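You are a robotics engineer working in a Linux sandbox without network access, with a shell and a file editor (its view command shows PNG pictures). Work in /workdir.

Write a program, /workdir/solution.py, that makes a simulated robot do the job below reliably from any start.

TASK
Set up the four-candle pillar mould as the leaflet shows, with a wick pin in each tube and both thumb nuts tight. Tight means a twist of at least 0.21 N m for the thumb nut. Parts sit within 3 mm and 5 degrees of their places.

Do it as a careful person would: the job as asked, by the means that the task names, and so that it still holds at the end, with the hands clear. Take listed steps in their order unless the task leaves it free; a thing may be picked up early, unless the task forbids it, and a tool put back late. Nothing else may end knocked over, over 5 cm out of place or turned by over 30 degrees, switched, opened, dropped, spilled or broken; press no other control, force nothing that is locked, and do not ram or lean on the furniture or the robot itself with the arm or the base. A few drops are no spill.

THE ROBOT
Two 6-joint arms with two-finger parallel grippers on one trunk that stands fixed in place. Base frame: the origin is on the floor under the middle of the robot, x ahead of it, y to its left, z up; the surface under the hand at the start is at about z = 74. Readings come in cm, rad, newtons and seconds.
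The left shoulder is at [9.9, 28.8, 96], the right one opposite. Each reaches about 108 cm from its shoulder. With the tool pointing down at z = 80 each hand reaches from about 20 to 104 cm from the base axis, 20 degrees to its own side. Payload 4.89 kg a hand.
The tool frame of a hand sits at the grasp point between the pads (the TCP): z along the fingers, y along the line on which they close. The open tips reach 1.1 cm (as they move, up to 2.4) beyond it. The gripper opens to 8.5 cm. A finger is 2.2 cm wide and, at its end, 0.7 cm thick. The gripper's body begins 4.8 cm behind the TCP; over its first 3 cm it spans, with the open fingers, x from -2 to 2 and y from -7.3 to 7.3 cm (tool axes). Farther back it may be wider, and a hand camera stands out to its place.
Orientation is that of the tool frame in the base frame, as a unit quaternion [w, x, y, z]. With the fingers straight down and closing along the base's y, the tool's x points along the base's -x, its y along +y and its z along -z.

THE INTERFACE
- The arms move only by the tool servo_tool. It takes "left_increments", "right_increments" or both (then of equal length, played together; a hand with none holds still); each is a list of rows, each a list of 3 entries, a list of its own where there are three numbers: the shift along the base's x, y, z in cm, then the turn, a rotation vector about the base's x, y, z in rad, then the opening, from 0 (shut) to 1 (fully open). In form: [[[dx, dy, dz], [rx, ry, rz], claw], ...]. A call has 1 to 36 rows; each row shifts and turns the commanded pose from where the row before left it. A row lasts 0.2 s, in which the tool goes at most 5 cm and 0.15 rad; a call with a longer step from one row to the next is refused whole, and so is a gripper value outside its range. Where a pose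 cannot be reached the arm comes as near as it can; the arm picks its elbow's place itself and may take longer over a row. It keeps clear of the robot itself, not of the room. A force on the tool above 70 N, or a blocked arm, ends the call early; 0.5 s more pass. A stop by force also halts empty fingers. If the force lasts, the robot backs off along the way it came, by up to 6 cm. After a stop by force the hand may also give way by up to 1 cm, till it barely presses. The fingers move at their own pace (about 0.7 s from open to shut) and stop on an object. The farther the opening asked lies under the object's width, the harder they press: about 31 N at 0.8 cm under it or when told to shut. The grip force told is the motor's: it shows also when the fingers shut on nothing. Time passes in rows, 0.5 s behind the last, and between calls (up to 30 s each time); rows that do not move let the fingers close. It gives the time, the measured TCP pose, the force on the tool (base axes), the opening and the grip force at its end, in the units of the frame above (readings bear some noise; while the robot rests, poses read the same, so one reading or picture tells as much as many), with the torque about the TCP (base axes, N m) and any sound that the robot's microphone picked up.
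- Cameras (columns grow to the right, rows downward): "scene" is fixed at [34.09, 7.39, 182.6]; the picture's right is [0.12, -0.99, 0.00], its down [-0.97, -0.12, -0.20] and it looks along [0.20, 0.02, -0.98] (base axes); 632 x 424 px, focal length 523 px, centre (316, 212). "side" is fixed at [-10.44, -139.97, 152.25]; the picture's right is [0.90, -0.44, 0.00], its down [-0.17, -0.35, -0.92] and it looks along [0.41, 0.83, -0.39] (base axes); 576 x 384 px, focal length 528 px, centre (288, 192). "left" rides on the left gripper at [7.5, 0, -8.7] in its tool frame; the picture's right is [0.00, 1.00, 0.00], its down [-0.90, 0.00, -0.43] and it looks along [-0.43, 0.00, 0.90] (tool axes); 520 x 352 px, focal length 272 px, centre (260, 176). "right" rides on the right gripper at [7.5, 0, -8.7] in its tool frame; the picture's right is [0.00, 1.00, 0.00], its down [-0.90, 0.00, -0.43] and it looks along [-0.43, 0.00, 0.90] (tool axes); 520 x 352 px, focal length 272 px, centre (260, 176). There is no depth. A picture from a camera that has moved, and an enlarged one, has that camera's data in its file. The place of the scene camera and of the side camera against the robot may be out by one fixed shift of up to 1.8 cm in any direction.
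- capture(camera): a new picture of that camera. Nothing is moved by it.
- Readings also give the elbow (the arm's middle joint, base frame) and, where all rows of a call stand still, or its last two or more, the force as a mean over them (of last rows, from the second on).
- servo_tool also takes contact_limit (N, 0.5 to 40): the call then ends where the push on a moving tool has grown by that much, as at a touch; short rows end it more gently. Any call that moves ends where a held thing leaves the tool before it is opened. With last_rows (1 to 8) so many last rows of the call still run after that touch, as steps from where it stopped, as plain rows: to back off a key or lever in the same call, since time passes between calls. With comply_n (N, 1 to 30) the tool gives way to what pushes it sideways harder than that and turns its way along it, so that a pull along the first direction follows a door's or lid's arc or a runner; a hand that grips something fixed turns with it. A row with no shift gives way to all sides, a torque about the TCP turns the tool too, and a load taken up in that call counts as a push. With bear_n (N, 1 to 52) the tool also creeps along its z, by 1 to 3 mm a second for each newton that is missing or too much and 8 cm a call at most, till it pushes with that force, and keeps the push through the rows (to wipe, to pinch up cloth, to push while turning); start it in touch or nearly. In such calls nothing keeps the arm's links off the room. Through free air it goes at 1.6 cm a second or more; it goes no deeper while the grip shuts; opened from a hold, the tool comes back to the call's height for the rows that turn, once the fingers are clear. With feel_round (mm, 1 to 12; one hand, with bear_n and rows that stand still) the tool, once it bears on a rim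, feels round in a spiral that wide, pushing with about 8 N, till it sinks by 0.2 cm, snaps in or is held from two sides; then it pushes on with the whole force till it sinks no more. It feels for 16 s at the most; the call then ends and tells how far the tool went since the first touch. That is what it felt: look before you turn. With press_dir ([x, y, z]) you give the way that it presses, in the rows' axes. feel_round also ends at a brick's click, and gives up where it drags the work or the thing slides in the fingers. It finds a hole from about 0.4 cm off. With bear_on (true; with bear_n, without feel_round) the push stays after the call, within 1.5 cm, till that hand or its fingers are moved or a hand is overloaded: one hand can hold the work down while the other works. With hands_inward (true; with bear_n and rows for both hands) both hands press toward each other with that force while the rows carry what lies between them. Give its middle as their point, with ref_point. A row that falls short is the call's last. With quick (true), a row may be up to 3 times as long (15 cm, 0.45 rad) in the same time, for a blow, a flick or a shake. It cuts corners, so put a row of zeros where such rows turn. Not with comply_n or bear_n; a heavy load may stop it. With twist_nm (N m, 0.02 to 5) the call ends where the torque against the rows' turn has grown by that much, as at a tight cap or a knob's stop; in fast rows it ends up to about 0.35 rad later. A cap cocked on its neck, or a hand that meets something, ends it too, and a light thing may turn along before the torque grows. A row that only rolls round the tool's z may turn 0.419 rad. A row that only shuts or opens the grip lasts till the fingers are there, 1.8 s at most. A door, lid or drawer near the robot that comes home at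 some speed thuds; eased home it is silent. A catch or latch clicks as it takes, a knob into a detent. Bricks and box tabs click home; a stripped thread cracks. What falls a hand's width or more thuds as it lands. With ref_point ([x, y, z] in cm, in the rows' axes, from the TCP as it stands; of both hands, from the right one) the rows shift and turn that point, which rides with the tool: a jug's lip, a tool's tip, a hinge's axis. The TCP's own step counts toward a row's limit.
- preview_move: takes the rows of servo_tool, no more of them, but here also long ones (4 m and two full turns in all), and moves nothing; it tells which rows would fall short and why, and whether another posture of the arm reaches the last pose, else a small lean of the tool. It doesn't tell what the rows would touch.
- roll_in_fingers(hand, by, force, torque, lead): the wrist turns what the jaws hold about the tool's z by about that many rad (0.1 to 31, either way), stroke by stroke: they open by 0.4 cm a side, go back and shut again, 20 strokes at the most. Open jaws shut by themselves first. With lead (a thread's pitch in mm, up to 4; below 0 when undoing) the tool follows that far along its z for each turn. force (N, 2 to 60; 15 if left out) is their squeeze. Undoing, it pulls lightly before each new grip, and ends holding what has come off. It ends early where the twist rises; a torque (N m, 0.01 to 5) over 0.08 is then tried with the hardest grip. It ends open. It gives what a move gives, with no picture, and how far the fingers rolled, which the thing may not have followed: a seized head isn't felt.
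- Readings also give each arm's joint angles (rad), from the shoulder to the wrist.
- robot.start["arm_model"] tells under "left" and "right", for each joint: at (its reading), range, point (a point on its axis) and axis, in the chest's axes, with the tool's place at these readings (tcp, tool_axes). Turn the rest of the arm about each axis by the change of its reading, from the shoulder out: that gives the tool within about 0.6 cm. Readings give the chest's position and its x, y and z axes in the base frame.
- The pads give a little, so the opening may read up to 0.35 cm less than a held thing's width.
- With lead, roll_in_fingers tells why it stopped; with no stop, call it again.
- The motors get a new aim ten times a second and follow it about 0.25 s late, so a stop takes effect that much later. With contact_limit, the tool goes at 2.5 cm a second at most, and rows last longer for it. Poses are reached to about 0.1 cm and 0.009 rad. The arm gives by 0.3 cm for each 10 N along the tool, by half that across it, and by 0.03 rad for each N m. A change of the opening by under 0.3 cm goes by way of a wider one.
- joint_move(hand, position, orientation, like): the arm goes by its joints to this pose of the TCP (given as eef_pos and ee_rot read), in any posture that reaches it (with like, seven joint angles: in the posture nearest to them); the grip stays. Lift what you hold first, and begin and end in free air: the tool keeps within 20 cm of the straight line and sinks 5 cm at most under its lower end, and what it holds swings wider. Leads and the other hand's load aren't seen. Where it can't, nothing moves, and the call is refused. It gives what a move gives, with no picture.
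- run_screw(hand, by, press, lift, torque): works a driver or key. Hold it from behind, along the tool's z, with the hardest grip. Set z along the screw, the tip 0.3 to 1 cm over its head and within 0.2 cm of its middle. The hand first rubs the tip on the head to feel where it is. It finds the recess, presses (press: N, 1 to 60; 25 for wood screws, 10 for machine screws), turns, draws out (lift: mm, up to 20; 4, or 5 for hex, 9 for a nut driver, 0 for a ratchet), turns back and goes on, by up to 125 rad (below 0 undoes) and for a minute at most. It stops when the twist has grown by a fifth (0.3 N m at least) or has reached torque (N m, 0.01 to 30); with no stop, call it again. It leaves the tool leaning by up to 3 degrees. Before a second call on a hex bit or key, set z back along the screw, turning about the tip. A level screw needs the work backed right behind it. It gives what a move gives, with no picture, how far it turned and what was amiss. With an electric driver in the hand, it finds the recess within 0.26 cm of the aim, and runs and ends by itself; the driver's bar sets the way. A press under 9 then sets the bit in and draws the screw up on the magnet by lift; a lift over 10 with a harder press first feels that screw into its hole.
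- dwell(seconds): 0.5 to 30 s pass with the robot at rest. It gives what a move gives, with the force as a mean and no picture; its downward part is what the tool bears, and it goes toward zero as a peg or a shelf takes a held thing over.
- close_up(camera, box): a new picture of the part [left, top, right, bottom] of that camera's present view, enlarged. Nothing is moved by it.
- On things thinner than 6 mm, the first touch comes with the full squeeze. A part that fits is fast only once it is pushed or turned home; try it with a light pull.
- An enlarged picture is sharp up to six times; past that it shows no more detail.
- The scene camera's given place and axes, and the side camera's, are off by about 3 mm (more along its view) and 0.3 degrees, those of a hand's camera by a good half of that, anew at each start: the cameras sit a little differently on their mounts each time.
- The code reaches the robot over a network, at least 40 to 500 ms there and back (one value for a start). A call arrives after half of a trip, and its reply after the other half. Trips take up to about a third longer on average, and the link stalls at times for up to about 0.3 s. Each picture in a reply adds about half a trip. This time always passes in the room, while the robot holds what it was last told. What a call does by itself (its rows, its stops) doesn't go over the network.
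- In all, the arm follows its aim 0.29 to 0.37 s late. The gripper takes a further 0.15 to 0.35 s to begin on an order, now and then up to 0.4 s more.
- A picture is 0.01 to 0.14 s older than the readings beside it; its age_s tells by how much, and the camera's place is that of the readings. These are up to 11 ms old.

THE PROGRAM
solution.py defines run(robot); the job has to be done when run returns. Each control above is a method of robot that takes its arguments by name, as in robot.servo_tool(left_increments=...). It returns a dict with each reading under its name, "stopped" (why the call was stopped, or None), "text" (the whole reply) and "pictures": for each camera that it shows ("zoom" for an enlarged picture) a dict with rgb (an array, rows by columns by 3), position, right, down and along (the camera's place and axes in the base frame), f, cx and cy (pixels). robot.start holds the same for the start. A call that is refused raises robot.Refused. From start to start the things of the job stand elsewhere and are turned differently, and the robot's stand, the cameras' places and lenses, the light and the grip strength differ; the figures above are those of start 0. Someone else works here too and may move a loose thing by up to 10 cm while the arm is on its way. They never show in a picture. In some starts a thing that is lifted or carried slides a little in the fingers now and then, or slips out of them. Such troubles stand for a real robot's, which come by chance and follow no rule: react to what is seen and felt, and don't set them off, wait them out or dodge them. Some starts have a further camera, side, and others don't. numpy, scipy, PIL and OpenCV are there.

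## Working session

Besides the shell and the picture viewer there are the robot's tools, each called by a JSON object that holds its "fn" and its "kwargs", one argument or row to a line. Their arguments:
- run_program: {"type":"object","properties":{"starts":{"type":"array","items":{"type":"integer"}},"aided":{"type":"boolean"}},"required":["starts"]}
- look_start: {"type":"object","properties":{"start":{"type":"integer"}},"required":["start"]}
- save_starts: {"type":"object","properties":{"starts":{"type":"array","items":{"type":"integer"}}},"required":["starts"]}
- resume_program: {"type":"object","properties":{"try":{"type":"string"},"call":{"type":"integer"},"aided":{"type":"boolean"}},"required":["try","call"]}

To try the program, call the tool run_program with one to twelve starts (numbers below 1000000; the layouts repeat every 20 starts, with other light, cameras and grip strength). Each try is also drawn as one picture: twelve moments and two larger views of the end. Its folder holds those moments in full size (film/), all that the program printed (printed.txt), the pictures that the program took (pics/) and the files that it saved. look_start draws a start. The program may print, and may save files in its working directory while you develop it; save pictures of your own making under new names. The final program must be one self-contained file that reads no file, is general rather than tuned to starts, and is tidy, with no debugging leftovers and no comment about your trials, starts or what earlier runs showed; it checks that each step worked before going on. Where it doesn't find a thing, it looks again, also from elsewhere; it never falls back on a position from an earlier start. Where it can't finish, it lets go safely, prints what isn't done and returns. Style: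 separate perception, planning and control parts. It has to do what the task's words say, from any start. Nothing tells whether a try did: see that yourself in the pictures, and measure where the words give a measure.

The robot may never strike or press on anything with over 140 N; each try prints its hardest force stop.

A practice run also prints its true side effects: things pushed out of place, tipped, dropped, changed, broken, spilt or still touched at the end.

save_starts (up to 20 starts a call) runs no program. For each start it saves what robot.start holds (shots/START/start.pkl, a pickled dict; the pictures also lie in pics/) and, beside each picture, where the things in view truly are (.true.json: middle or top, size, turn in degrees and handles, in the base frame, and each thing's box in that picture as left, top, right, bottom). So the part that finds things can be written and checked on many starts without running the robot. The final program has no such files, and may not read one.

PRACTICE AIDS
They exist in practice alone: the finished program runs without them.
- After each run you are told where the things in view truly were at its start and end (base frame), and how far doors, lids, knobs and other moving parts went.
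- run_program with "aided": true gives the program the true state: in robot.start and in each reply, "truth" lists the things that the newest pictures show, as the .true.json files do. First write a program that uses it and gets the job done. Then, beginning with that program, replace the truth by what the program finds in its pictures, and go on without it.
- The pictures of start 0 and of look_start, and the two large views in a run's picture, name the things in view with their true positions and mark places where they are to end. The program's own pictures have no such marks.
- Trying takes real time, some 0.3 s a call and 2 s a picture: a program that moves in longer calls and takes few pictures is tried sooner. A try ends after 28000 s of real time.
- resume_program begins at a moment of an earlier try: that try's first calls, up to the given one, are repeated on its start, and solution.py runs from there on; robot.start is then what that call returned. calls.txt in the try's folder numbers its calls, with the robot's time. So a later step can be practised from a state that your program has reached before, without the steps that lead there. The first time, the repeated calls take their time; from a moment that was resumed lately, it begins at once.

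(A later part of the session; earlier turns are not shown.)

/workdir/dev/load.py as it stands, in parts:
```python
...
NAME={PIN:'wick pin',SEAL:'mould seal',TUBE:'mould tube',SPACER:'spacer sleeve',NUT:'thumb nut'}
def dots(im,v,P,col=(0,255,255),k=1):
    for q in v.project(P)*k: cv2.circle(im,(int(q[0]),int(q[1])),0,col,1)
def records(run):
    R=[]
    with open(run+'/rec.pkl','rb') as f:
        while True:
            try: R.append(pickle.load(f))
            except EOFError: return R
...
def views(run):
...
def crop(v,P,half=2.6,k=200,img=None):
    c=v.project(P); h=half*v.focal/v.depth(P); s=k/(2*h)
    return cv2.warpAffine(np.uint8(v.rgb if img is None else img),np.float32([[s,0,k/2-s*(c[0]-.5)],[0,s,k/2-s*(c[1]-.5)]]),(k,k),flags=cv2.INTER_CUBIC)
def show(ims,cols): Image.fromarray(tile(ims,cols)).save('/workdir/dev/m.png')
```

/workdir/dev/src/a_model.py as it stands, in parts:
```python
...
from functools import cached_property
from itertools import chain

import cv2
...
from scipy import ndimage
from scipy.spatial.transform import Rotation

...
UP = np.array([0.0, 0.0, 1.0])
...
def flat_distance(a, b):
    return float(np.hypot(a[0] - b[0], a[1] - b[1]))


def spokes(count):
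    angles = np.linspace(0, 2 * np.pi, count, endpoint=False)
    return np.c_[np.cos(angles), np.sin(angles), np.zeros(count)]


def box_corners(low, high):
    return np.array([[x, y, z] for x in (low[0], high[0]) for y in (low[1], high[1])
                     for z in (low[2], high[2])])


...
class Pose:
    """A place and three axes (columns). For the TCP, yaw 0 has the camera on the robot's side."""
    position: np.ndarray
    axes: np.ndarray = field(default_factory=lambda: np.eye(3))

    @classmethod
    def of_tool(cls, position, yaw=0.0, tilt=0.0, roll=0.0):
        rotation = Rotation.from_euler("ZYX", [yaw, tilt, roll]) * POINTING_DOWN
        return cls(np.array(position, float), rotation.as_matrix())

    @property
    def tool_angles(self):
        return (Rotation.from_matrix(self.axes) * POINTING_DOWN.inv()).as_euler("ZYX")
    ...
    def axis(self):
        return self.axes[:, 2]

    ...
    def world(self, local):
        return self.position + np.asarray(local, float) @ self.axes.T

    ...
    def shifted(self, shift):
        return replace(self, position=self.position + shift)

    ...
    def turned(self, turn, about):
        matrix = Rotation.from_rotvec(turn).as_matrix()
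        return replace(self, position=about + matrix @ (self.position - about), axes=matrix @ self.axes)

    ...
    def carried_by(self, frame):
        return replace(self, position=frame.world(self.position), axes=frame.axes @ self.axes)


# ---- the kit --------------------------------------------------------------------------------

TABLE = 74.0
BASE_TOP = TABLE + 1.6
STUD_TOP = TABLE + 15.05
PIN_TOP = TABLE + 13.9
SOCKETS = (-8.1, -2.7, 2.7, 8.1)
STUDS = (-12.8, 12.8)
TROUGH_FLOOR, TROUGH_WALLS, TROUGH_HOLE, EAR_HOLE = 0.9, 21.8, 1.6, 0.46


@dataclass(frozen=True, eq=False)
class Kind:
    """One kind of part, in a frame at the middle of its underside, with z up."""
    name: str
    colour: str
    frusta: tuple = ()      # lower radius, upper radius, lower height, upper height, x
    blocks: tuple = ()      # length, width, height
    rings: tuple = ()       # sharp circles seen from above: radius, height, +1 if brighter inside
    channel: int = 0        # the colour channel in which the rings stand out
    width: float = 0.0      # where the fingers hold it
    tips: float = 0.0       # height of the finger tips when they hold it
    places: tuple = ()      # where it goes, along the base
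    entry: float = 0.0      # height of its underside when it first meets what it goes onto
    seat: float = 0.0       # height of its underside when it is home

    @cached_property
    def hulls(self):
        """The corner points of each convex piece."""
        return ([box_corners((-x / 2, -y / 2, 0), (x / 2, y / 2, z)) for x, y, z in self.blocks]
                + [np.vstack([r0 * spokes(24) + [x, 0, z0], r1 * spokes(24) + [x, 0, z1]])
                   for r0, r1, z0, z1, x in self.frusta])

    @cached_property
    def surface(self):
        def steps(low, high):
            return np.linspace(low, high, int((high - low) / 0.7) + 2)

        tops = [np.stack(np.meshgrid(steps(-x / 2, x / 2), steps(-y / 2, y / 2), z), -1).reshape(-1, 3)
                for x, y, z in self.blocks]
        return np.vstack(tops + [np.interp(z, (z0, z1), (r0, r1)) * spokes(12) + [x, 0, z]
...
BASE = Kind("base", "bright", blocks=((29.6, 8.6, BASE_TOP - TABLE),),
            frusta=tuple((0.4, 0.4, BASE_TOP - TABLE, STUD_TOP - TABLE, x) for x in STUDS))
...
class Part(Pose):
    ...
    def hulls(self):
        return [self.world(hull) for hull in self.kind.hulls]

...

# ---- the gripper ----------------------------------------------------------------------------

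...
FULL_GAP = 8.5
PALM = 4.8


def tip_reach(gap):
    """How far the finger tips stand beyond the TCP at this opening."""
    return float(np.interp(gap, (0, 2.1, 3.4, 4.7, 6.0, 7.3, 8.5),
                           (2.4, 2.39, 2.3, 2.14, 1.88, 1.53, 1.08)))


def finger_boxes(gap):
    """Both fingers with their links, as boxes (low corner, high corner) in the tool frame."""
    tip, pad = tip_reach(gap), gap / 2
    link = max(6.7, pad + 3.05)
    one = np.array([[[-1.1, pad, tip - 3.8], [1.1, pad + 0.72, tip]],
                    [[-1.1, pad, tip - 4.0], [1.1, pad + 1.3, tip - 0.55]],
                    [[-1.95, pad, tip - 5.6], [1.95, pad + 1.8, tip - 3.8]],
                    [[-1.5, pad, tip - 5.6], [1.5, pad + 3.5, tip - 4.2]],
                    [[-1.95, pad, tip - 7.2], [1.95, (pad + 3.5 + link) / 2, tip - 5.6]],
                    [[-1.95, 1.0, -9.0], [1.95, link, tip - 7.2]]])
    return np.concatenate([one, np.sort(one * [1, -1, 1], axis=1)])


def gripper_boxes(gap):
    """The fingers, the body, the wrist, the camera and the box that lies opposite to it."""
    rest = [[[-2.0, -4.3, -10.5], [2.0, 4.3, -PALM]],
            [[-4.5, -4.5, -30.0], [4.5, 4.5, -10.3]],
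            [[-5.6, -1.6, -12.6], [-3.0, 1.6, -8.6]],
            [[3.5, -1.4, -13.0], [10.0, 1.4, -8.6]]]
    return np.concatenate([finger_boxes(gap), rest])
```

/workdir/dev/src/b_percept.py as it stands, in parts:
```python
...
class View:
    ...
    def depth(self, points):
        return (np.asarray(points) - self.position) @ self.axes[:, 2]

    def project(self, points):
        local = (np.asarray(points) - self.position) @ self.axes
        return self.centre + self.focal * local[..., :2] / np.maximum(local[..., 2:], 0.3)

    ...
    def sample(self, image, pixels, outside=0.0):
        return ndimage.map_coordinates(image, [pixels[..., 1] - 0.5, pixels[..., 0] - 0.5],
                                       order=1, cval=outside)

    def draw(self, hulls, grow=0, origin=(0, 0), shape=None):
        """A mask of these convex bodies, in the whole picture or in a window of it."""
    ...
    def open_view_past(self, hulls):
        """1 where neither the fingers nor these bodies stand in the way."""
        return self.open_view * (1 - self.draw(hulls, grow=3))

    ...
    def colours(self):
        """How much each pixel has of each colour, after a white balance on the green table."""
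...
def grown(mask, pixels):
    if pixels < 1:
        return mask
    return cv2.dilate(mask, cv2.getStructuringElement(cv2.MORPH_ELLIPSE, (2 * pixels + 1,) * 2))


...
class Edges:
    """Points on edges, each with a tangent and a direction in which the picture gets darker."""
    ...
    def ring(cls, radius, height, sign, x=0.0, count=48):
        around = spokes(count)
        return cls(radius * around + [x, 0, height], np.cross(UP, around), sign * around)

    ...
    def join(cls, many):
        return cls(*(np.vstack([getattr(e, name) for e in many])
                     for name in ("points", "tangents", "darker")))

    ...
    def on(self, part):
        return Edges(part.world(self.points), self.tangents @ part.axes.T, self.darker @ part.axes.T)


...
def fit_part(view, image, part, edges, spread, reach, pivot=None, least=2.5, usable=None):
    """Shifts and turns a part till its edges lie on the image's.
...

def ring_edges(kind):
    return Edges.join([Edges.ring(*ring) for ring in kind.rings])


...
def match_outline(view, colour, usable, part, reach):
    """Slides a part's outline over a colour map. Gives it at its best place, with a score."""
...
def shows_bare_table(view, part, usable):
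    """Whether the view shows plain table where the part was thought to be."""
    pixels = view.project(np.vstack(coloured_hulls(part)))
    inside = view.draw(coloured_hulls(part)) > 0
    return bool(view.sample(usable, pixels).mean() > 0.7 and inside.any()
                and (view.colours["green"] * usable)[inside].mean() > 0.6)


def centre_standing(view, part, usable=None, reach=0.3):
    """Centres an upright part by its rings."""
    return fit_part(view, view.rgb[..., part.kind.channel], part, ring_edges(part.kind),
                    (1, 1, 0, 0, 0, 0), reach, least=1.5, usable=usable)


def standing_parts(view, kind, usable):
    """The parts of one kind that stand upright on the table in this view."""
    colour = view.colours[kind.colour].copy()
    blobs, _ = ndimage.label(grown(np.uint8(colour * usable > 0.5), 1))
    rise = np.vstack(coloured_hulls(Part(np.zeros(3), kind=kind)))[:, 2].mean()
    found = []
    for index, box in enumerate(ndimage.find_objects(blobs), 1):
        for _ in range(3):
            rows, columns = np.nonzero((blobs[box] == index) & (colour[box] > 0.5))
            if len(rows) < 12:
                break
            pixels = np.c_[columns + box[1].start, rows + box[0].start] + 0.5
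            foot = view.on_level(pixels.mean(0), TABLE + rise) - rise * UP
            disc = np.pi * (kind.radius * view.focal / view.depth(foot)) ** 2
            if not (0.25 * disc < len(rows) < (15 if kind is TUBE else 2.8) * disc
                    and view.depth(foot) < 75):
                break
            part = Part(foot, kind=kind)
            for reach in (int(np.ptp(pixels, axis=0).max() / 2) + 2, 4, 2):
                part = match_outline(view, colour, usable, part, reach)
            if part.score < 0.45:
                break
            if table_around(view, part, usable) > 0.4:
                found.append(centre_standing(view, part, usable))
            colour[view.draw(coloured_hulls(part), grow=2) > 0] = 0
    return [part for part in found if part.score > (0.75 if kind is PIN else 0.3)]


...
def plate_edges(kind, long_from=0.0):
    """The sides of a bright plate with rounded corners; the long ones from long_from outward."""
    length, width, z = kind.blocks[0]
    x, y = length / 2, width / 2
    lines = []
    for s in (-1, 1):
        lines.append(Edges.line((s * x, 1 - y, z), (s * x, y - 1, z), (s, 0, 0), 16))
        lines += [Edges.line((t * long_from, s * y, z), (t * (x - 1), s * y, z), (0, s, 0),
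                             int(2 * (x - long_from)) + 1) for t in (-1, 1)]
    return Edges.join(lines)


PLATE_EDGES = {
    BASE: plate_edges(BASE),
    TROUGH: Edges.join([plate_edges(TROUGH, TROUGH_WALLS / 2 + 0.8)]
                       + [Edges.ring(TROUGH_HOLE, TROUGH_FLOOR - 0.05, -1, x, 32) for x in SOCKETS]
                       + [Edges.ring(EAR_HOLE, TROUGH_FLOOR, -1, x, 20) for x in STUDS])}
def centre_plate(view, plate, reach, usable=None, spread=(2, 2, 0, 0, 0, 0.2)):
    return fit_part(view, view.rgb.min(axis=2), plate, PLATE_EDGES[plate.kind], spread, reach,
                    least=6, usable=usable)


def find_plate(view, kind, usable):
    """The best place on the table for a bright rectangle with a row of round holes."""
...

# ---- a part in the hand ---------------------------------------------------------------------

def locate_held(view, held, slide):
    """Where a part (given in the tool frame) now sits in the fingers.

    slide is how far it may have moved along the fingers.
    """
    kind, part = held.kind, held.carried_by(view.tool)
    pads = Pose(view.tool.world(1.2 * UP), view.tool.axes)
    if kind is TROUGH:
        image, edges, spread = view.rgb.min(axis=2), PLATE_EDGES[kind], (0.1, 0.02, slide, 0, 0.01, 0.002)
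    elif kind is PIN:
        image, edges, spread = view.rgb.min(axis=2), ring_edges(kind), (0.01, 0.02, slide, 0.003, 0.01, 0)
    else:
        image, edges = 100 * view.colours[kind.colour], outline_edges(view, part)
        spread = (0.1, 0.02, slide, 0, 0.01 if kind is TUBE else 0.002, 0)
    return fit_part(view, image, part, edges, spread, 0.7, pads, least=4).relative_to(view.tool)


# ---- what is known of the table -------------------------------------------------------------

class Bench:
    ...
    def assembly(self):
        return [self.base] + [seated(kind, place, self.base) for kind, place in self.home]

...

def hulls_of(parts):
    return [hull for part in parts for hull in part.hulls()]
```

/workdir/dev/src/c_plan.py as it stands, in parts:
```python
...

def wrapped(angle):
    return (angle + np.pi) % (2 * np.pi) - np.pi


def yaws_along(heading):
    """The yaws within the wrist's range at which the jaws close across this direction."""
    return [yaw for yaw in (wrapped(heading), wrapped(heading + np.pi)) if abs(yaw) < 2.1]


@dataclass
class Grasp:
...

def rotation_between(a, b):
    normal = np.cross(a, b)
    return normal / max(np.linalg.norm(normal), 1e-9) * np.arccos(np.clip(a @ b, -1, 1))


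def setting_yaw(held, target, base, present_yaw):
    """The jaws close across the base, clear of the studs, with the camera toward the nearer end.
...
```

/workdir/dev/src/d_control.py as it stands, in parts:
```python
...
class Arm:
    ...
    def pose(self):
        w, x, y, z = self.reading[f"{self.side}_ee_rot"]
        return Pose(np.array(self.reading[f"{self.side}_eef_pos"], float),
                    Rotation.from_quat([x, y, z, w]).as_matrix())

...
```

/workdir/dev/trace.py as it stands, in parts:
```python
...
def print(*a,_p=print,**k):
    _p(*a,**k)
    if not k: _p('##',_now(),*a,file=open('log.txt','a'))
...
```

```bash
cd /workdir/dev; cat > tmp.py <<'E'
from load import *
import collections
C=collections.defaultdict(list)
for run in sorted(glob.glob('../runs/01[34]*')):
    for r in records(run):
        if r['tag']=='call' and r['name']=='roll_in_fingers':
            d=r['reply']; s=r['args']['hand']; print(run[-10:],r['n'],list(r['args'].values()),d['t'],d['stopped'],{k:v for k,v in d.items() if not k.startswith(('left','right','chest','t','stopp'))},d[s+'_joint angles'][6],d[s+'_eef_pos'],d[s+'_finger_gap'])
    for n,v in views(run).items():
        if v.label in('insert','inspect'):
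            b=v.bench; above=b.assembly()[1:]+([v.held.carried_by(v.tool)] if v.held else [])
            us=v.open_view_past(hulls_of(above)+b.base.hulls()[1:]); e=PLATE_EDGES[BASE].on(b.base)
            vis=(v.sample(us,v.project(e.points))>0.9).mean()
            C[v.label,v.held and v.held.kind.name].append((round(centre_plate(v,b.base,.5,us,(.05,.05,0,0,0,.005)).score,2),round(float(vis),2)))
for k in C: print(k,len(C[k]),sorted(C[k])[:10])
E
python3 tmp.py | cut -c1-260
```

```text
014_start0 425 ['right', 31, 0.3, 1.25] 974.1 the grip shut on nothing {'fingers rolled': 3.84, 'strokes': 2} -0.55 [63.19, -8.4, 91.59] 0.01
014_start0 427 ['right', 31, 0.3, 1.25] 976.5 the jaws are shut, and hold nothing {'fingers rolled': 0.0, 'strokes': 0} -0.55 [63.19, -8.39, 91.59] 0.01
014_start0 448 ['right', 31, 0.3, 1.25] 1035.8 the grip shut on nothing {'heard': 'thud', 'fingers rolled': 0.0, 'strokes': 0} -0.082 [63.24, 16.78, 91.45] 0.0
014_start0 450 ['right', 31, 0.3, 1.25] 1038.3 the jaws are shut, and hold nothing {'fingers rolled': 0.0, 'strokes': 0} -0.082 [63.24, 16.78, 91.45] 0.0
014_start3 499 ['right', 31, 0.3, 1.25] 1124.9 None {'fingers rolled': 19.722, 'strokes': 7} 2.594 [67.92, -18.78, 91.15] 4.48
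014_start3 501 ['right', 31, 0.3, 1.25] 1191.1 None {'fingers rolled': 15.708, 'strokes': 6} 2.592 [67.92, -18.85, 90.98] 4.44
014_start3 503 ['right', 31, 0.3, 1.25] 1251.6 the twist at the wrist rose to the torque asked for {'fingers rolled': 10.769, 'strokes': 6} 0.138 [67.92, -18.81, 90.84] 4.44
014_start3 505 ['right', 31, 0.3, 1.25] 1265.0 the twist at the wrist rose to the torque asked for {'fingers rolled': 0.227, 'strokes': 2} 0.468 [67.93, -18.82, 90.84] 4.44
014_start3 529 ['right', 31, 0.3, 1.25] 1371.9 None {'fingers rolled': 15.359, 'strokes': 6} 2.709 [67.97, 6.5, 93.56] 4.34
014_start3 531 ['right', 31, 0.3, 1.25] 1388.2 the grip shut on nothing {'heard': 'thud', 'fingers rolled': 0.0, 'strokes': 0} -0.429 [67.86, 6.41, 93.66] 0.0
014_start4 344 ['right', 31, 0.3, 1.25] 902.9 None {'fingers rolled': 19.722, 'strokes': 7} 2.585 [73.02, -18.8, 91.33] 4.33
014_start4 346 ['right', 31, 0.3, 1.25] 969.5 None {'fingers rolled': 15.708, 'strokes': 6} 2.569 [73.05, -18.79, 91.11] 4.43
014_start4 348 ['right', 31, 0.3, 1.25] 1035.2 None {'fingers rolled': 15.708, 'strokes': 6} 2.557 [73.03, -18.83, 90.88] 4.43
014_start4 350 ['right', 31, 0.3, 1.25] 1063.1 the twist at the wrist rose to the torque asked for {'fingers rolled': 1.868, 'strokes': 3} 0.866 [73.02, -18.84, 90.87] 4.43
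014_start6 389 ['right', 31, 0.3, 1.25] 935.4 None {'fingers rolled': 19.722, 'strokes': 7} 2.594 [67.97, -18.83, 91.15] 4.31
014_start6 391 ['right', 31, 0.3, 1.25] 1000.2 None {'fingers rolled': 15.708, 'strokes': 6} 2.595 [67.92, -18.82, 90.85] 4.44
014_start6 393 ['right', 31, 0.3, 1.25] 1064.0 None {'fingers rolled': 15.708, 'strokes': 6} 2.578 [67.89, -18.9, 90.61] 4.44
014_start6 395 ['right', 31, 0.3, 1.25] 1112.8 the twist at the wrist rose to the torque asked for {'fingers rolled': 3.927, 'strokes': 5} 0.344 [67.96, -18.84, 90.63] 4.5
014_start6 420 ['right', 31, 0.3, 1.25] 1220.1 None {'fingers rolled': 15.359, 'strokes': 6} 2.717 [67.95, 6.65, 93.34] 4.4
014_start6 422 ['right', 31, 0.3, 1.25] 1223.1 the jaws are shut, and hold nothing {'fingers rolled': 0.0, 'strokes': 0} 2.717 [67.96, 6.67, 93.38] 0.0
('insert', 'wick pin') 58 [(0.95, 0.61), (0.96, 0.61), (0.97, 0.61), (0.97, 0.63), (0.98, 0.61), (0.98, 0.62), (0.98, 0.66), (0.99, 0.61), (0.99, 0.61), (0.99, 0.61)]
('inspect', None) 83 [(0.68, 0.41), (0.74, 0.39), (0.77, 0.41), (0.77, 0.41), (0.89, 0.65), (0.89, 0.71), (0.89, 0.71), (0.9, 0.55), (0.9, 0.55), (0.9, 0.64)]
('insert', 'seal') 21 [(0.92, 0.62), (0.99, 0.63), (1.0, 0.54), (1.0, 0.55), (1.0, 0.55), (1.0, 0.55), (1.0, 0.55), (1.0, 0.56), (1.0, 0.56), (1.0, 0.56)]
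('insert', 'tube') 47 [(0.89, 0.72), (0.99, 0.51), (1.0, 0.43), (1.0, 0.43), (1.0, 0.43), (1.0, 0.43), (1.0, 0.44), (1.0, 0.44), (1.0, 0.44), (1.0, 0.44)]
('insert', 'pouring trough') 16 [(0.0, 0.0), (0.0, 0.0), (0.0, 0.0), (0.0, 0.0), (0.0, 0.0), (0.0, 0.0), (0.0, 0.0), (0.0, 0.0), (0.0, 0.0), (0.0, 0.0)]
('insert', 'spacer sleeve') 20 [(0.68, 0.18), (0.71, 0.18), (0.71, 0.18), (0.71, 0.18), (0.71, 0.18), (0.71, 0.18), (0.74, 0.18), (0.74, 0.18), (0.74, 0.18), (0.74, 0.18)]
('insert', 'thumb nut') 7 [(0.68, 0.17), (0.74, 0.18), (0.74, 0.18), (0.74, 0.18), (0.74, 0.18), (0.74, 0.18), (0.74, 0.18)]
```

```bash
cd /workdir/dev; rm -rf src_old; cp -r src src_old; python3 - <<'E'
s=open('src/a_model.py').read()
a=s.index("# ---- the kit"); b=s.index("# ---- the gripper")
kit='''# ---- the kit --------------------------------------------------------------------------------

TABLE = 74.0
BASE_TOP = TABLE + 1.6
STUD_TOP = TABLE + 15.05
PIN_TOP = TABLE + 13.9
SOCKETS = (-8.1, -2.7, 2.7, 8.1)
STUDS = (-12.8, 12.8)
TROUGH_FLOOR, TROUGH_WALLS, TROUGH_HOLE, EAR_HOLE = 0.9, 21.8, 1.6, 0.46


@dataclass(frozen=True, eq=False)
class Kind:
    """One kind of part, in a frame at the middle of its underside, with z up."""
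    name: str
    colour: str
    frusta: tuple = ()        # lower radius, upper radius, lower height, upper height, x
    plate: tuple = ()         # length, width, height
    walls: tuple = ()         # length, width, height
    reversible: bool = False  # both ends are alike
    rings: tuple = ()         # sharp circles seen from above: radius, height, +1 if brighter inside
    under_rings: tuple = ()   # those seen when it is upside down
    channel: int = 0          # the colour channel in which the rings stand out
    least_score: float = 0.0  # the share of the rings that shows when it stands on the table
    width: float = 0.0        # where the fingers hold it when it stands
    tips: float = 0.0         # height of the finger tips then
    stretches: tuple = ()     # where they can hold it when it has fallen: from, to, width
    lean: float = 0.1         # from how far aslant it still settles on its end
    places: tuple = ()        # where it goes, along the base
    entry: float = 0.0        # height of its underside when it first meets what it goes onto
    seat: float = 0.0         # height of its underside when it is home

    @cached_property
    def hulls(self):
        """The corner points of each convex piece."""
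        return ([box_corners((-x / 2, -y / 2, 0), (x / 2, y / 2, z))
                 for x, y, z in filter(None, (self.plate, self.walls))]
                + [np.vstack([r0 * spokes(24) + [x, 0, z0], r1 * spokes(24) + [x, 0, z1]])
                   for r0, r1, z0, z1, x in self.frusta])

    @cached_property
    def surface(self):
        def steps(low, high):
            return np.linspace(low, high, int((high - low) / 0.7) + 2)

        def face(x, y, z):
            return np.stack(np.meshgrid(steps(-x / 2, x / 2), steps(-y / 2, y / 2), z), -1)[:, :, 0]

        points = [np.interp(z, (z0, z1), (r0, r1)) * spokes(12) + [x, 0, z]
                  for r0, r1, z0, z1, x in self.frusta for z in steps(z0, z1)]
        if self.plate:
            points += list(face(*self.plate))
        if self.walls:
            top = face(*self.walls)
            points += [top[0], top[-1], top[:, 0], top[:, -1]]
        return np.vstack(points)

    @cached_property
    def height(self):
        return float(self.surface[:, 2].max())

    @cached_property
    def radius(self):
        return float(self.surface[:, 0].max())


BASE = Kind("base", "bright", plate=(29.6, 8.6, BASE_TOP - TABLE),
            frusta=tuple((0.4, 0.4, BASE_TOP - TABLE, STUD_TOP - TABLE, x) for x in STUDS))
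PIN = Kind("wick pin", "bright", frusta=((1.1, 1.1, 0, 0.8, 0), (0.15, 0.15, 0.8, 13.2, 0)),
           rings=((1.1, 0.8, 1),), channel=0, least_score=0.75,
           width=0.3, tips=10.4, stretches=((3.5, 5.5, 0.3), (10.2, 12.2, 0.3)), lean=0.3,
           places=SOCKETS, entry=BASE_TOP, seat=BASE_TOP - 0.9)
SEAL = Kind("seal", "red",
            frusta=((2.2, 2.2, 0, 0.8, 0), (1.68, 1.68, 0.8, 1.6, 0), (1.68, 1.46, 1.6, 2.0, 0)),
            rings=((1.46, 2.0, 1), (0.91, 2.0, -1)), under_rings=((2.2, 0, 1), (0.5, 0, -1)),
            channel=0, least_score=0.35,
            width=3.35, tips=0.95, stretches=((0, 0.8, 4.4),), lean=0.8,
            places=SOCKETS, entry=PIN_TOP, seat=BASE_TOP)
TUBE = Kind("tube", "blue", frusta=((2.0, 2.0, 0, 9.0, 0),), reversible=True,
            rings=((1.99, 9.0, 1), (1.70, 9.0, -1)), channel=2, least_score=0.35,
            width=4.0, tips=6.6, stretches=((3.8, 5.8, 4.0), (6.4, 8.4, 4.0)), lean=0.22,
            places=SOCKETS, entry=BASE_TOP + 2.0, seat=BASE_TOP + 0.8)
TROUGH = Kind("pouring trough", "bright", plate=(28.6, 5.4, TROUGH_FLOOR), walls=(TROUGH_WALLS, 5.4, 2.2),
              least_score=0.45, width=5.4, tips=0.6, places=(0.0,), entry=STUD_TOP, seat=TABLE + 11.02)
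SPACER = Kind("spacer sleeve", "dark", frusta=((0.95, 0.95, 0, 2.0, 0),), reversible=True,
              rings=((0.95, 2.0, -1), (0.44, 1.9, -1)), channel=1, least_score=0.3,
              width=1.9, tips=0.6, stretches=((0, 2.0, 1.9),), lean=0.45,
              places=STUDS, entry=STUD_TOP, seat=TROUGH.seat + TROUGH_FLOOR)
NUT = Kind("thumb nut", "yellow", frusta=((0.9, 0.9, 0, 0.5, 0), (1.5, 1.5, 0.5, 1.6, 0)),
           rings=((1.43, 1.6, 1), (0.43, 1.6, -1)), under_rings=((0.9, 0, 1), (0.43, 0, -1)),
           channel=0, least_score=0.6,
           width=3.0, tips=0.4, stretches=((0.5, 1.6, 3.0),), lean=0.45,
           places=STUDS, entry=STUD_TOP, seat=SPACER.seat + 2.0)
ROUND_KINDS = (PIN, SEAL, TUBE, SPACER, NUT)
LEAFLET_ORDER = (PIN, SEAL, TUBE, TROUGH, SPACER, NUT)


@dataclass(eq=False)
class Part(Pose):
    """A part at some pose, with a score for how well a picture bears that out.

    A stray is one that was found by its outline in several views, as it lay after a fall.
    """
    kind: Kind = None
    score: float = 0.0
    stray: bool = False

    @classmethod
    def level(cls, kind, x, y, heading=0.0, z=TABLE, score=0.0):
        return cls(np.array([x, y, z]), Rotation.from_rotvec(heading * UP).as_matrix(), kind, score)

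    @property
    def slant(self):
        return float(np.arccos(np.clip(self.axis[2], -1, 1)))

    @property
    def stands_on_table(self):
        return self.slant < 0.01 and self.position[2] < TABLE + 0.01

    @property
    def middle(self):
        return self.at(self.kind.height / 2)

    @property
    def lowest(self):
        return float(np.vstack(self.hulls())[:, 2].min())

    def at(self, height):
        return self.position + height * self.axis

    def flipped(self):
        return self.turned(np.pi * self.axes[:, 0], self.middle)

    def aimed(self, axis, about):
        """The part, turned the short way till it points along this axis."""
        return self.turned(rotation_between(self.axis, axis), about)

    def hulls(self):
        return [self.world(hull) for hull in self.kind.hulls]

    def surface(self):
        return self.world(self.kind.surface)


def seated(kind, place, base):
    """A part as it sits when it is home on this base."""
    return Part(base.world([place, 0, kind.seat - TABLE]), base.axes, kind)


def hulls_of(parts):
    return [hull for part in parts for hull in part.hulls()]


'''
s=s[:a]+kit+s[b:]
s=s.replace('''def spokes(count):''','''def wrapped(angle):
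    return (angle + np.pi) % (2 * np.pi) - np.pi


def rotation_between(a, b):
    normal = np.cross(a, b)
    return normal / max(np.linalg.norm(normal), 1e-9) * np.arccos(np.clip(a @ b, -1, 1))


def spokes(count):''')
s=s.replace('''    """A place and three axes (columns). For the TCP, yaw 0 has the camera on the robot's side."""''','''    """A place and three axes (columns).

    For the TCP, yaw 0 has the camera on the robot's side, and a tilt above 0 raises the camera.
    """''')
a=s.index("def gripper_boxes")
s=s[:a]+'''def gripper_boxes(gap):
    return np.concatenate([finger_boxes(gap), BODY_BOXES])
'''
s=s.replace('''PALM = 4.8
''','''PALM = 4.8
BODY_BOXES = np.array([[[-2.0, -4.3, -10.5], [2.0, 4.3, -PALM]],     # the body
                       [[-4.5, -4.5, -30.0], [4.5, 4.5, -10.3]],     # the wrist
                       [[3.5, -1.4, -13.0], [10.0, 1.4, -8.6]],      # the camera
                       [[-5.6, -1.6, -12.6], [-3.0, 1.6, -8.6]]])    # the box opposite to it
BODY_CORNERS = np.vstack([box_corners(*box) for box in BODY_BOXES])
''')
s=s.replace('''def finger_boxes(gap):''','''def tip_height(pose, gap):
    """The height of the finger tips' lowest corner."""
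    return float(pose.world([[x, 0, tip_reach(gap)] for x in (-1.1, 1.1)])[:, 2].min())


def finger_boxes(gap):''')
s=s.replace("from itertools import chain\n","from itertools import chain, product\n").replace("from scipy.spatial.transform","from scipy.spatial import cKDTree\nfrom scipy.spatial.transform")
open('src/a_model.py','w').write(s)

s=open('src/b_percept.py').read()
s=s.replace("kind.blocks[0]","kind.plate")
s=s.replace('''def ring_edges(kind):
    return Edges.join([Edges.ring(*ring) for ring in kind.rings])''','''def ring_edges(rings):
    return Edges.join([Edges.ring(*ring) for ring in rings])''')
s=s.replace('''    """Centres an upright part by its rings."""
    return fit_part(view, view.rgb[..., part.kind.channel], part, ring_edges(part.kind),
                    (1, 1, 0, 0, 0, 0), reach, least=1.5, usable=usable)
''','''    """Centres a part that stands on either end by the rings on top of it."""
    rings = part.kind.rings if part.axis[2] > 0 else part.kind.under_rings
    return fit_part(view, view.rgb[..., part.kind.channel], part, ring_edges(rings),
                    (1, 1, 0, 0, 0, 0), reach, least=1.5, usable=usable)
''')
s=s.replace("if part.score > (0.75 if kind is PIN else 0.3)]","if part.score > kind.least_score]")
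s=s.replace("ring_edges(kind), (0.01","ring_edges(kind.rings), (0.01")
s=s.replace('''

def hulls_of(parts):
    return [hull for part in parts for hull in part.hulls()]''','')
open('src/b_percept.py','w').write(s)
s=open('src/c_plan.py').read()
s=s.replace('''def wrapped(angle):
    return (angle + np.pi) % (2 * np.pi) - np.pi


''','').replace('''def rotation_between(a, b):
    normal = np.cross(a, b)
    return normal / max(np.linalg.norm(normal), 1e-9) * np.arccos(np.clip(a @ b, -1, 1))


''','')
open('src/c_plan.py','w').write(s)
E
cat > tmp.py <<'E'
from load import *
import collections
# ring scores both ways up, for nuts and seals of known attitude
D=collections.defaultdict(list); ims=[]
for run in sorted(glob.glob('../runs/01[345]*')):
    for n,v in views(run).items():
        for x in v.truth:
            for k in (NUT,SEAL):
                if x['name']==NAME[k] and x['centre'][2]<77.5 and x.get('tilt') is not None and (x['tilt']<3 or x['tilt']>177):
                    if v.label not in('pick','regroup','search','_views','survey','inspect'): continue
                    p=Part(np.array(x['centre'])-k.height/2*UP,kind=k); u=v.project(p.middle)
                    if v.sample(v.open_view,v.project(np.vstack(p.hulls()))).min()<0.9: continue
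                    d=v.depth(p.middle)
                    if x['tilt']<3 and np.random.rand()>0.15: continue
                    a=centre_standing(v,p).score; b=centre_standing(v,p.flipped()).score
                    D[k.name,x['tilt']>90,d>36].append((round(a,2),round(b,2)))
                    if x['tilt']>90 and len(ims)<32 and (n%2): ims.append(crop(v,p.middle,2.8,150))
for k in sorted(D):
    A=np.array(D[k]); print(k,len(A),'up',np.percentile(A[:,0],[0,5,50,95,100]),'inv',np.percentile(A[:,1],[0,5,50,95,100]),'diff',np.percentile(A[:,0]-A[:,1],[0,5,50,95,100]))
show(ims,8)
E
python3 tmp.py
```

```text
('seal', False, np.False_) 64 up [0.    0.09  0.7   0.928 0.97 ] inv [0.    0.07  0.22  0.318 0.46 ] diff [-0.22  -0.147  0.455  0.709  0.87 ]
('seal', False, np.True_) 39 up [0.    0.063 0.82  0.92  0.97 ] inv [0.04  0.069 0.24  0.404 0.6  ] diff [-0.15  -0.065  0.52   0.681  0.77 ]
('seal', True, np.True_) 3 up [0.11  0.11  0.11  0.137 0.14 ] inv [0.95  0.952 0.97  0.979 0.98 ] diff [-0.87  -0.869 -0.86  -0.815 -0.81 ]
('thumb nut', False, np.False_) 6 up [0.36  0.468 0.94  0.998 1.   ] inv [0.18 0.2  0.41 0.54 0.55] diff [0.18  0.237 0.47  0.612 0.64 ]
('thumb nut', False, np.True_) 9 up [0.7   0.764 0.99  1.    1.   ] inv [0.24  0.244 0.51  0.618 0.65 ] diff [0.31  0.342 0.48  0.604 0.62 ]
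('thumb nut', True, np.False_) 3 up [0.54  0.544 0.58  0.805 0.83 ] inv [0.81  0.815 0.86  0.887 0.89 ] diff [-0.32  -0.311 -0.23  -0.077 -0.06 ]
('thumb nut', True, np.True_) 3 up [0.74  0.74  0.74  0.875 0.89 ] inv [0.85  0.856 0.91  0.973 0.98 ] diff [-0.24  -0.233 -0.17   0.019  0.04 ]
```

View /workdir/dev/m.png

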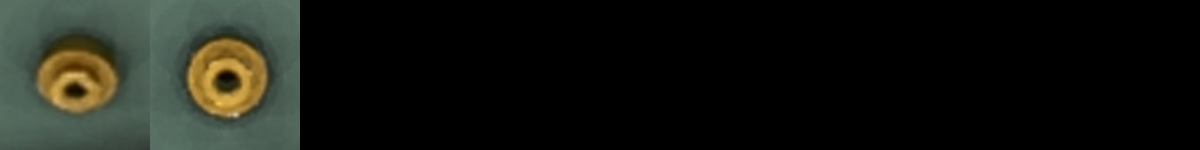

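```bash
cd /workdir/dev; python3 - <<'E'
s=open('src/b_percept.py').read()
s=s.replace('''def standing_parts(view, kind, usable):''','''def right_way_up(view, part, usable=None):
    """Above zero if the view shows the top of this upright part, below if it shows its underside."""
    if not part.kind.under_rings:
        return 1.0
    return (centre_standing(view, part, usable).score
            - centre_standing(view, part.flipped(), usable).score - 0.13)


def standing_parts(view, kind, usable):''')
s=s.replace("if part.score > kind.least_score]","\n            if part.score > kind.least_score and right_way_up(view, part, usable) > 0]").replace("for part in found \n","for part in found\n")
a=s.index("# ---- a part in the hand")
s=s[:a]+'''# ---- a part that has fallen -----------------------------------------------------------------

def stray_evidence(view, kind, known, distance):
    """+1 where a pixel has the kind's colour, -1 where it hasn't, and 0 where that tells nothing."""
    colour = view.colours[kind.colour]
    alike = [part for part in known if part.kind.colour == kind.colour
             or kind is SPACER and part.kind in ROUND_KINDS]
    across = 2 * int(1.7 * kind.radius * view.focal / distance) + 1
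    too_wide = cv2.morphologyEx(np.uint8(colour > 0.5), cv2.MORPH_OPEN,
                                cv2.getStructuringElement(cv2.MORPH_ELLIPSE, (across, across)))
    telling = view.open_view * (1 - view.draw(hulls_of(alike), grow=2)) * (1 - grown(too_wide, 2))
    unhidden = 1 - view.draw(hulls_of(known)[1:], grow=1)
    return np.float32(telling * (colour - (1 - colour) * unhidden))


def carve(views, evidence, centre):
    """The largest lumps of space that two views or more show in colour, and none without it."""
    step, half = 0.3, 24
    ticks = np.arange(-half, half, step)
    grid = np.stack(np.meshgrid(centre[0] + ticks, centre[1] + ticks,
                                np.arange(TABLE + 0.15, STUD_TOP + 2, step), indexing="ij"), axis=-1)
    votes = np.zeros(grid.shape[:3])
    for view, image in zip(views, evidence):
        alive = votes >= 0
        columns, rows = (view.project(grid[alive]) + 1).astype(int).T
        padded = np.pad(cv2.dilate(image, np.ones((2, 2))), 1)
        values = padded[rows.clip(0, padded.shape[0] - 1), columns.clip(0, padded.shape[1] - 1)]
        votes[alive] += np.where(values < -0.6, -9, values > 0)
    lumps, _ = ndimage.label(votes >= 2, np.ones((3, 3, 3)))
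    sizes = np.bincount(lumps[lumps > 0], votes[lumps > 0] ** 4, minlength=1)
    return [grid[lumps == index] for index in np.argsort(-sizes)[:4] if sizes[index] > 250]


def silhouettes(views, evidence, part, margin=0):
    """For each view, the part's silhouette and the evidence in a window round it."""
    hulls = part.hulls()
    corners = np.vstack(hulls)
    for view, image in zip(views, evidence):
        pixels = view.project(corners)
        low = np.maximum(pixels.min(0) - 1 - margin, 0).astype(int)
        high = np.maximum(pixels.max(0) + 2 + margin, 0).astype(int)
        window = image[low[1]:high[1], low[0]:high[0]]
        if window.size:
            yield view.draw(hulls, origin=low, shape=window.shape), window


def fit_stray(views, evidence, kind, lump):
    """The pose, at any slant, in which a part's silhouettes cover most colour near this lump."""
    def covered(part):
        return (sum(float((inside * window).sum()) for inside, window in silhouettes(views, evidence, part))
                - 300 * max(TABLE - 0.1 - part.lowest, 0))

    def climb(part, steps):
        best = covered(part)
        for step in steps:
            turn = step / max(kind.radius, kind.height / 2)
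            pivots = (0.5,) if kind is not PIN else (0.03, 1.0)
            for _ in range(8):
                moves = [part.shifted(sign * step * way) for sign in (-1, 1) for way in part.axes.T]
                moves += [part.turned(sign * turn * way, part.at(share * kind.height))
                          for sign in (-1, 1) for way in part.axes.T[:2] for share in pivots]
                gains = [covered(move) for move in moves]
                if max(gains) <= best:
                    break
                best, part = max(gains), moves[int(np.argmax(gains))]
        return part

    centre = lump.mean(0)
    longest = np.linalg.svd(lump - centre, full_matrices=False)[2][0]
    axes = [UP, longest, -longest] + [np.sin(slant) * way + np.cos(slant) * UP
                                      for slant in (0.8, np.pi / 2, 2.2) for way in spokes(24)]
    upright = Part(centre - kind.height / 2 * UP, kind=kind, stray=True)
    starts = [part.shifted(share * kind.height * part.axis)
              for part in [upright.aimed(axis, centre) for axis in axes] + [upright.flipped()]
              for share in np.linspace(-0.45, 0.45, 7 if kind is PIN else 3)]
    starts = [part.shifted(max(TABLE - part.lowest, 0) * UP) for part in starts]
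    distinct = []
    for part in sorted(starts, key=covered, reverse=True):
        if len(distinct) < 7 and all(part.axis @ other.axis < 0.85 for other in distinct):
            distinct.append(part)
    rough = sorted((climb(part, (0.4, 0.2)) for part in distinct), key=covered)
    return max((climb(part, (0.1, 0.05)) for part in rough[-3:]), key=covered)


def outline_score(views, evidence, part):
    """Near 1 if the part's colour fills its silhouettes and ends at their rims."""
    sums = np.zeros(5)
    for inside, window in silhouettes(views, evidence, part, 5):
        band = grown(inside, 5) - grown(inside, 1)
        sums += [(inside * window).sum(), (inside * np.abs(window)).sum(), inside.sum(),
                 (band * np.maximum(window, 0)).sum(), band.sum()]
    return float(sums[0] / max(sums[1], 0.3 * sums[2], 1) - sums[3] / max(sums[4], 1))


def find_stray(views, kind, known, centre):
    """The best sighting of a part of this kind, at any pose, that is none of the known parts.

    known begins with the base.
    """
    evidence = [stray_evidence(view, kind, known, view.depth(centre)) for view in views]
    parts = [fit_stray(views, evidence, kind, lump) for lump in carve(views, evidence, centre)]
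    parts = [replace(part, score=outline_score(views, evidence, part)) for part in parts]
    part = max(parts, key=lambda p: p.score, default=None)
    if part is None or part.score < 0.3:
        return None
    if abs(part.axis[2]) > 0.9 and kind is not PIN:
        level = (part if part.axis[2] > 0 else part.flipped()).aimed(UP, part.middle)
        if (part.axis[2] > 0) != (sum(right_way_up(view, level) for view in views) > 0):
            part = part.flipped()
    if part.lowest > TABLE + 0.45:
        return part
    if abs(part.axis[2]) > 0.96:
        part = part.aimed(np.sign(part.axis[2]) * UP, part.middle)
    return part.shifted((TABLE - part.lowest) * UP)


'''+s[a:]
a=s.index("# ---- what is known of the table")
s=s[:a]+'''def sits_home(view, part, base):
    """Whether the view shows this part at its seat."""
    if part.kind is SPACER:
        usable = view.open_view * (1 - view.draw([part.world(0.45 * spokes(12) + z * UP)
                                                  for z in (2.0, 2.6, 3.2)], grow=2))
        seen, least = match_outline(view, view.colours["dark"], usable, part, 8), 0.45
    elif part.kind is TROUGH:
        seen, least = centre_plate(view, part, 0.4), 0.45
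    else:
        seen, least = centre_standing(view, part), 0.35
    return seen.score > least and flat_distance(seen.position, part.position) < 0.33


# ---- what is known of the table -------------------------------------------------------------

class Bench:
    """The base, the parts that are home on it, and the parts that are still loose."""

    def __init__(self, base):
        self.base = base
        self.home = set()
        self.loose = []

    def open_places(self, kind):
        return [place for place in kind.places if (kind, place) not in self.home]

    def loose_of(self, kind):
        return [part for part in self.loose if part.kind is kind]

    def lacks(self, kind):
        return len(self.loose_of(kind)) < len(self.open_places(kind))

    def assembly(self):
        return [self.base] + [seated(kind, place, self.base) for kind, place in self.home]

    def obstacles(self, *without):
        return np.vstack([part.surface() for part in self.assembly() + self.loose if part not in without])

    def forget(self, part):
        self.loose = [other for other in self.loose if other is not part]

    def note(self, part):
        self.loose = [old for old in self.loose if old.kind is not part.kind
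                      or part.kind is not TROUGH and flat_distance(old.middle, part.middle) > 1.8] + [part]

    def follow_base(self, view, held=None):
        """Keeps up with small shifts of the base. Gives False if the view shows that it has gone."""
        above = self.assembly()[1:] + ([held.carried_by(view.tool)] if held else [])
        usable = view.open_view_past(hulls_of(above) + self.base.hulls()[1:])
        rim = view.project(PLATE_EDGES[BASE].on(self.base).points)
        if (view.sample(usable, rim) > 0.9).mean() < 0.2:
            return True
        base = centre_plate(view, self.base, 0.5, usable, (0.05, 0.05, 0, 0, 0, 0.005))
        if base.score > 0.55:
            self.base = base
        return base.score > 0.55

    def take_in(self, view):
        """Brings the standing parts up to date with a view. Gives those that it shows."""
        usable = view.open_view_past(hulls_of(self.assembly()))
        self.loose = [part for part in self.loose if part.stray or not shows_bare_table(view, part, usable)]
        seen = []
        if self.open_places(TROUGH):
            known = [centre_plate(view, part, 0.5, usable) for part in self.loose_of(TROUGH)]
            seen = [part for part in known or [find_plate(view, TROUGH, usable)]
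                    if part.score > TROUGH.least_score]
        usable = view.open_view_past(hulls_of(self.assembly() + (seen or self.loose_of(TROUGH))))
        for kind in ROUND_KINDS:
            if self.open_places(kind):
                seen += standing_parts(view, kind, usable)
        for part in seen:
            self.note(part)
        return seen

    def take_in_home(self, view, kind):
        """Notes the places at which the view shows a part of this kind to be home."""
        self.home |= {(kind, place) for place in self.open_places(kind)
                      if sits_home(view, seated(kind, place, self.base), self.base)}
'''
s=s.replace("def sits_home(view, part, base):","def sits_home(view, part):").replace("seated(kind, place, self.base), self.base)}","seated(kind, place, self.base))}")
open('src/b_percept.py','w').write(s)
E
cat > tmp.py <<'E'
from load import *
import collections
# sits_home: positives and negatives in inspect / regroup / search views
R=collections.defaultdict(collections.Counter); bad=[]
for run in sorted(glob.glob('../runs/01[345]*')):
    for n,v in views(run).items():
        if v.label not in('inspect','regroup','search','_views'): continue
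        b=v.bench; kind=[k for k in LEAFLET_ORDER if b.open_places(k)]
        if not kind: continue
        kind=kind[0]
        if run.endswith('015_start3') and v.label=='_views': continue
        for pl in kind.places:
            t=seated(kind,pl,b.base); here=v.label=='inspect' and flat_distance(t.position,v.tool.position)<1.5
            exp=here or (kind,pl) in b.home
            if v.sample(v.open_view,v.project(t.at(min(kind.height,2) if kind is not TUBE else 9)[None]))[0]<0.9: continue
            r=bool(sits_home(v,t)); R[kind.name]['here' if here else 'other' if exp else 'empty',r]+=1
            if r!=exp and (here or not exp): bad.append(crop(v,t.at(0.8 if kind is PIN else kind.height),3,150)); print(run[-10:],n,kind.name,pl,exp)
for k in R: print(k,sorted(R[k].items()))
show(bad,8)
E
python3 tmp.py
```

```text
013_start2 57 wick pin -8.1 False
014_start0 336 pouring trough 0.0 False
014_start0 356 spacer sleeve -12.8 True
014_start0 399 spacer sleeve 12.8 True
014_start0 431 thumb nut -12.8 True
014_start0 454 thumb nut 12.8 True
014_start3 412 pouring trough 0.0 False
014_start4 305 spacer sleeve -12.8 True
014_start4 329 spacer sleeve 12.8 True
014_start6 137 seal 2.7 False
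014_start6 326 spacer sleeve -12.8 True
014_start6 374 spacer sleeve 12.8 True
wick pin [(('empty', False), 61), (('empty', True), 1), (('here', True), 31), (('other', False), 1), (('other', True), 59)]
seal [(('empty', False), 39), (('empty', True), 1), (('here', True), 21), (('other', True), 31)]
tube [(('empty', False), 26), (('here', True), 16), (('other', True), 26)]
pouring trough [(('empty', True), 2), (('here', True), 3)]
spacer sleeve [(('here', False), 6), (('here', True), 2)]
thumb nut [(('empty', False), 1), (('here', False), 2), (('here', True), 5)]
```

View /workdir/dev/m.png

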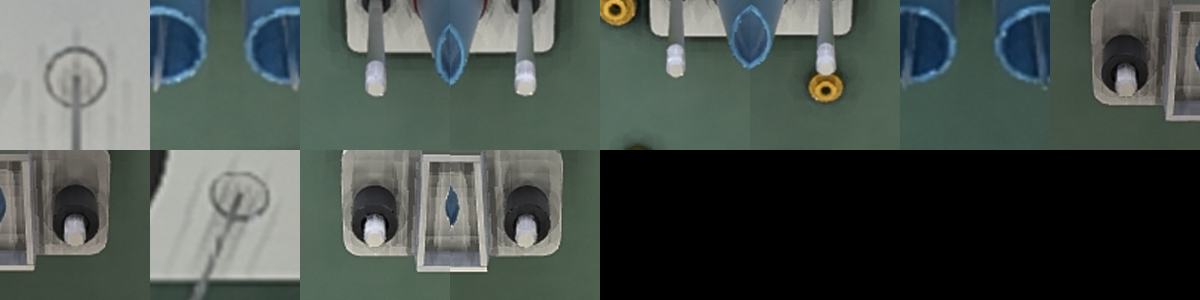

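```bash
cd /workdir/dev; cat > tmp.py <<'E'
from load import *
ims=[]
for run in sorted(glob.glob('../runs/014*')):
    for n,v in views(run).items():
        if v.label!='inspect': continue
        b=v.bench; kind=[k for k in LEAFLET_ORDER if b.open_places(k)][0]
        if kind is not SPACER: continue
        t=min((seated(kind,pl,b.base) for pl in kind.places),key=lambda t:flat_distance(t.position,v.tool.position))
        usable=v.open_view*(1-v.draw([t.world(0.45*spokes(12)+z*UP) for z in (2,2.6,3.2)],grow=2))
        s=match_outline(v,v.colours['dark'],usable,t,8)
        s2=match_outline(v,np.maximum(v.colours['dark'],1-usable),v.open_view,t,8)
        print(run[-10:],n,'%.2f'%s.score,s.position-t.position,'%.2f'%s2.score,s2.position-t.position,[x['centre'] for x in v.truth if 'spacer' in x['name']])
        im=v.rgb.copy(); dots(im,v,t.hulls()[0]); ims+=[crop(v,t.middle,2.6,150,im),crop(v,t.middle,2.6,150,np.dstack([v.colours['dark'],usable*.3,usable*.3])*255)]
show(ims,8)
E
python3 tmp.py
```

```text
014_start0 356 0.02 [-0.479  0.186  0.   ] 0.45 [0.35 0.   0.  ] [[63.0, -8.8, 76.6], [63.1, -41.6, 75.0]]
014_start0 399 0.01 [-0.545  0.437  0.   ] 0.45 [0.422 0.188 0.   ] [[63.0, -8.8, 76.6], [63.1, 16.8, 76.6]]
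014_start3 464 0.57 [-0.211  0.065  0.   ] 0.66 [-0.071  0.     0.   ] [[69.2, -32.8, 75.0], [68.0, -18.8, 86.9]]
014_start3 485 0.60 [-0.284  0.001  0.   ] 0.66 [-0.143  0.     0.   ] [[68.0, 6.8, 86.9], [68.0, -18.8, 86.9]]
014_start4 305 0.57 [-0.554  0.057  0.   ] 0.60 [-0.14  -0.001  0.   ] [[62.4, -13.7, 75.0], [73.0, -18.9, 86.9]]
014_start4 329 0.60 [-0.559 -0.002  0.   ] 0.63 [-0.211 -0.001  0.   ] [[73.0, 6.8, 86.9], [73.0, -18.8, 86.9]]
014_start6 326 0.54 [-0.55 -0.    0.  ] 0.63 [-0.07 -0.    0.  ] [[50.4, -20.6, 75.0], [68.0, -18.8, 86.9]]
014_start6 374 0.55 [-0.553  0.004  0.   ] 0.63 [0.354 0.061 0.   ] [[68.0, 6.8, 86.9], [68.0, -18.8, 86.9]]
```

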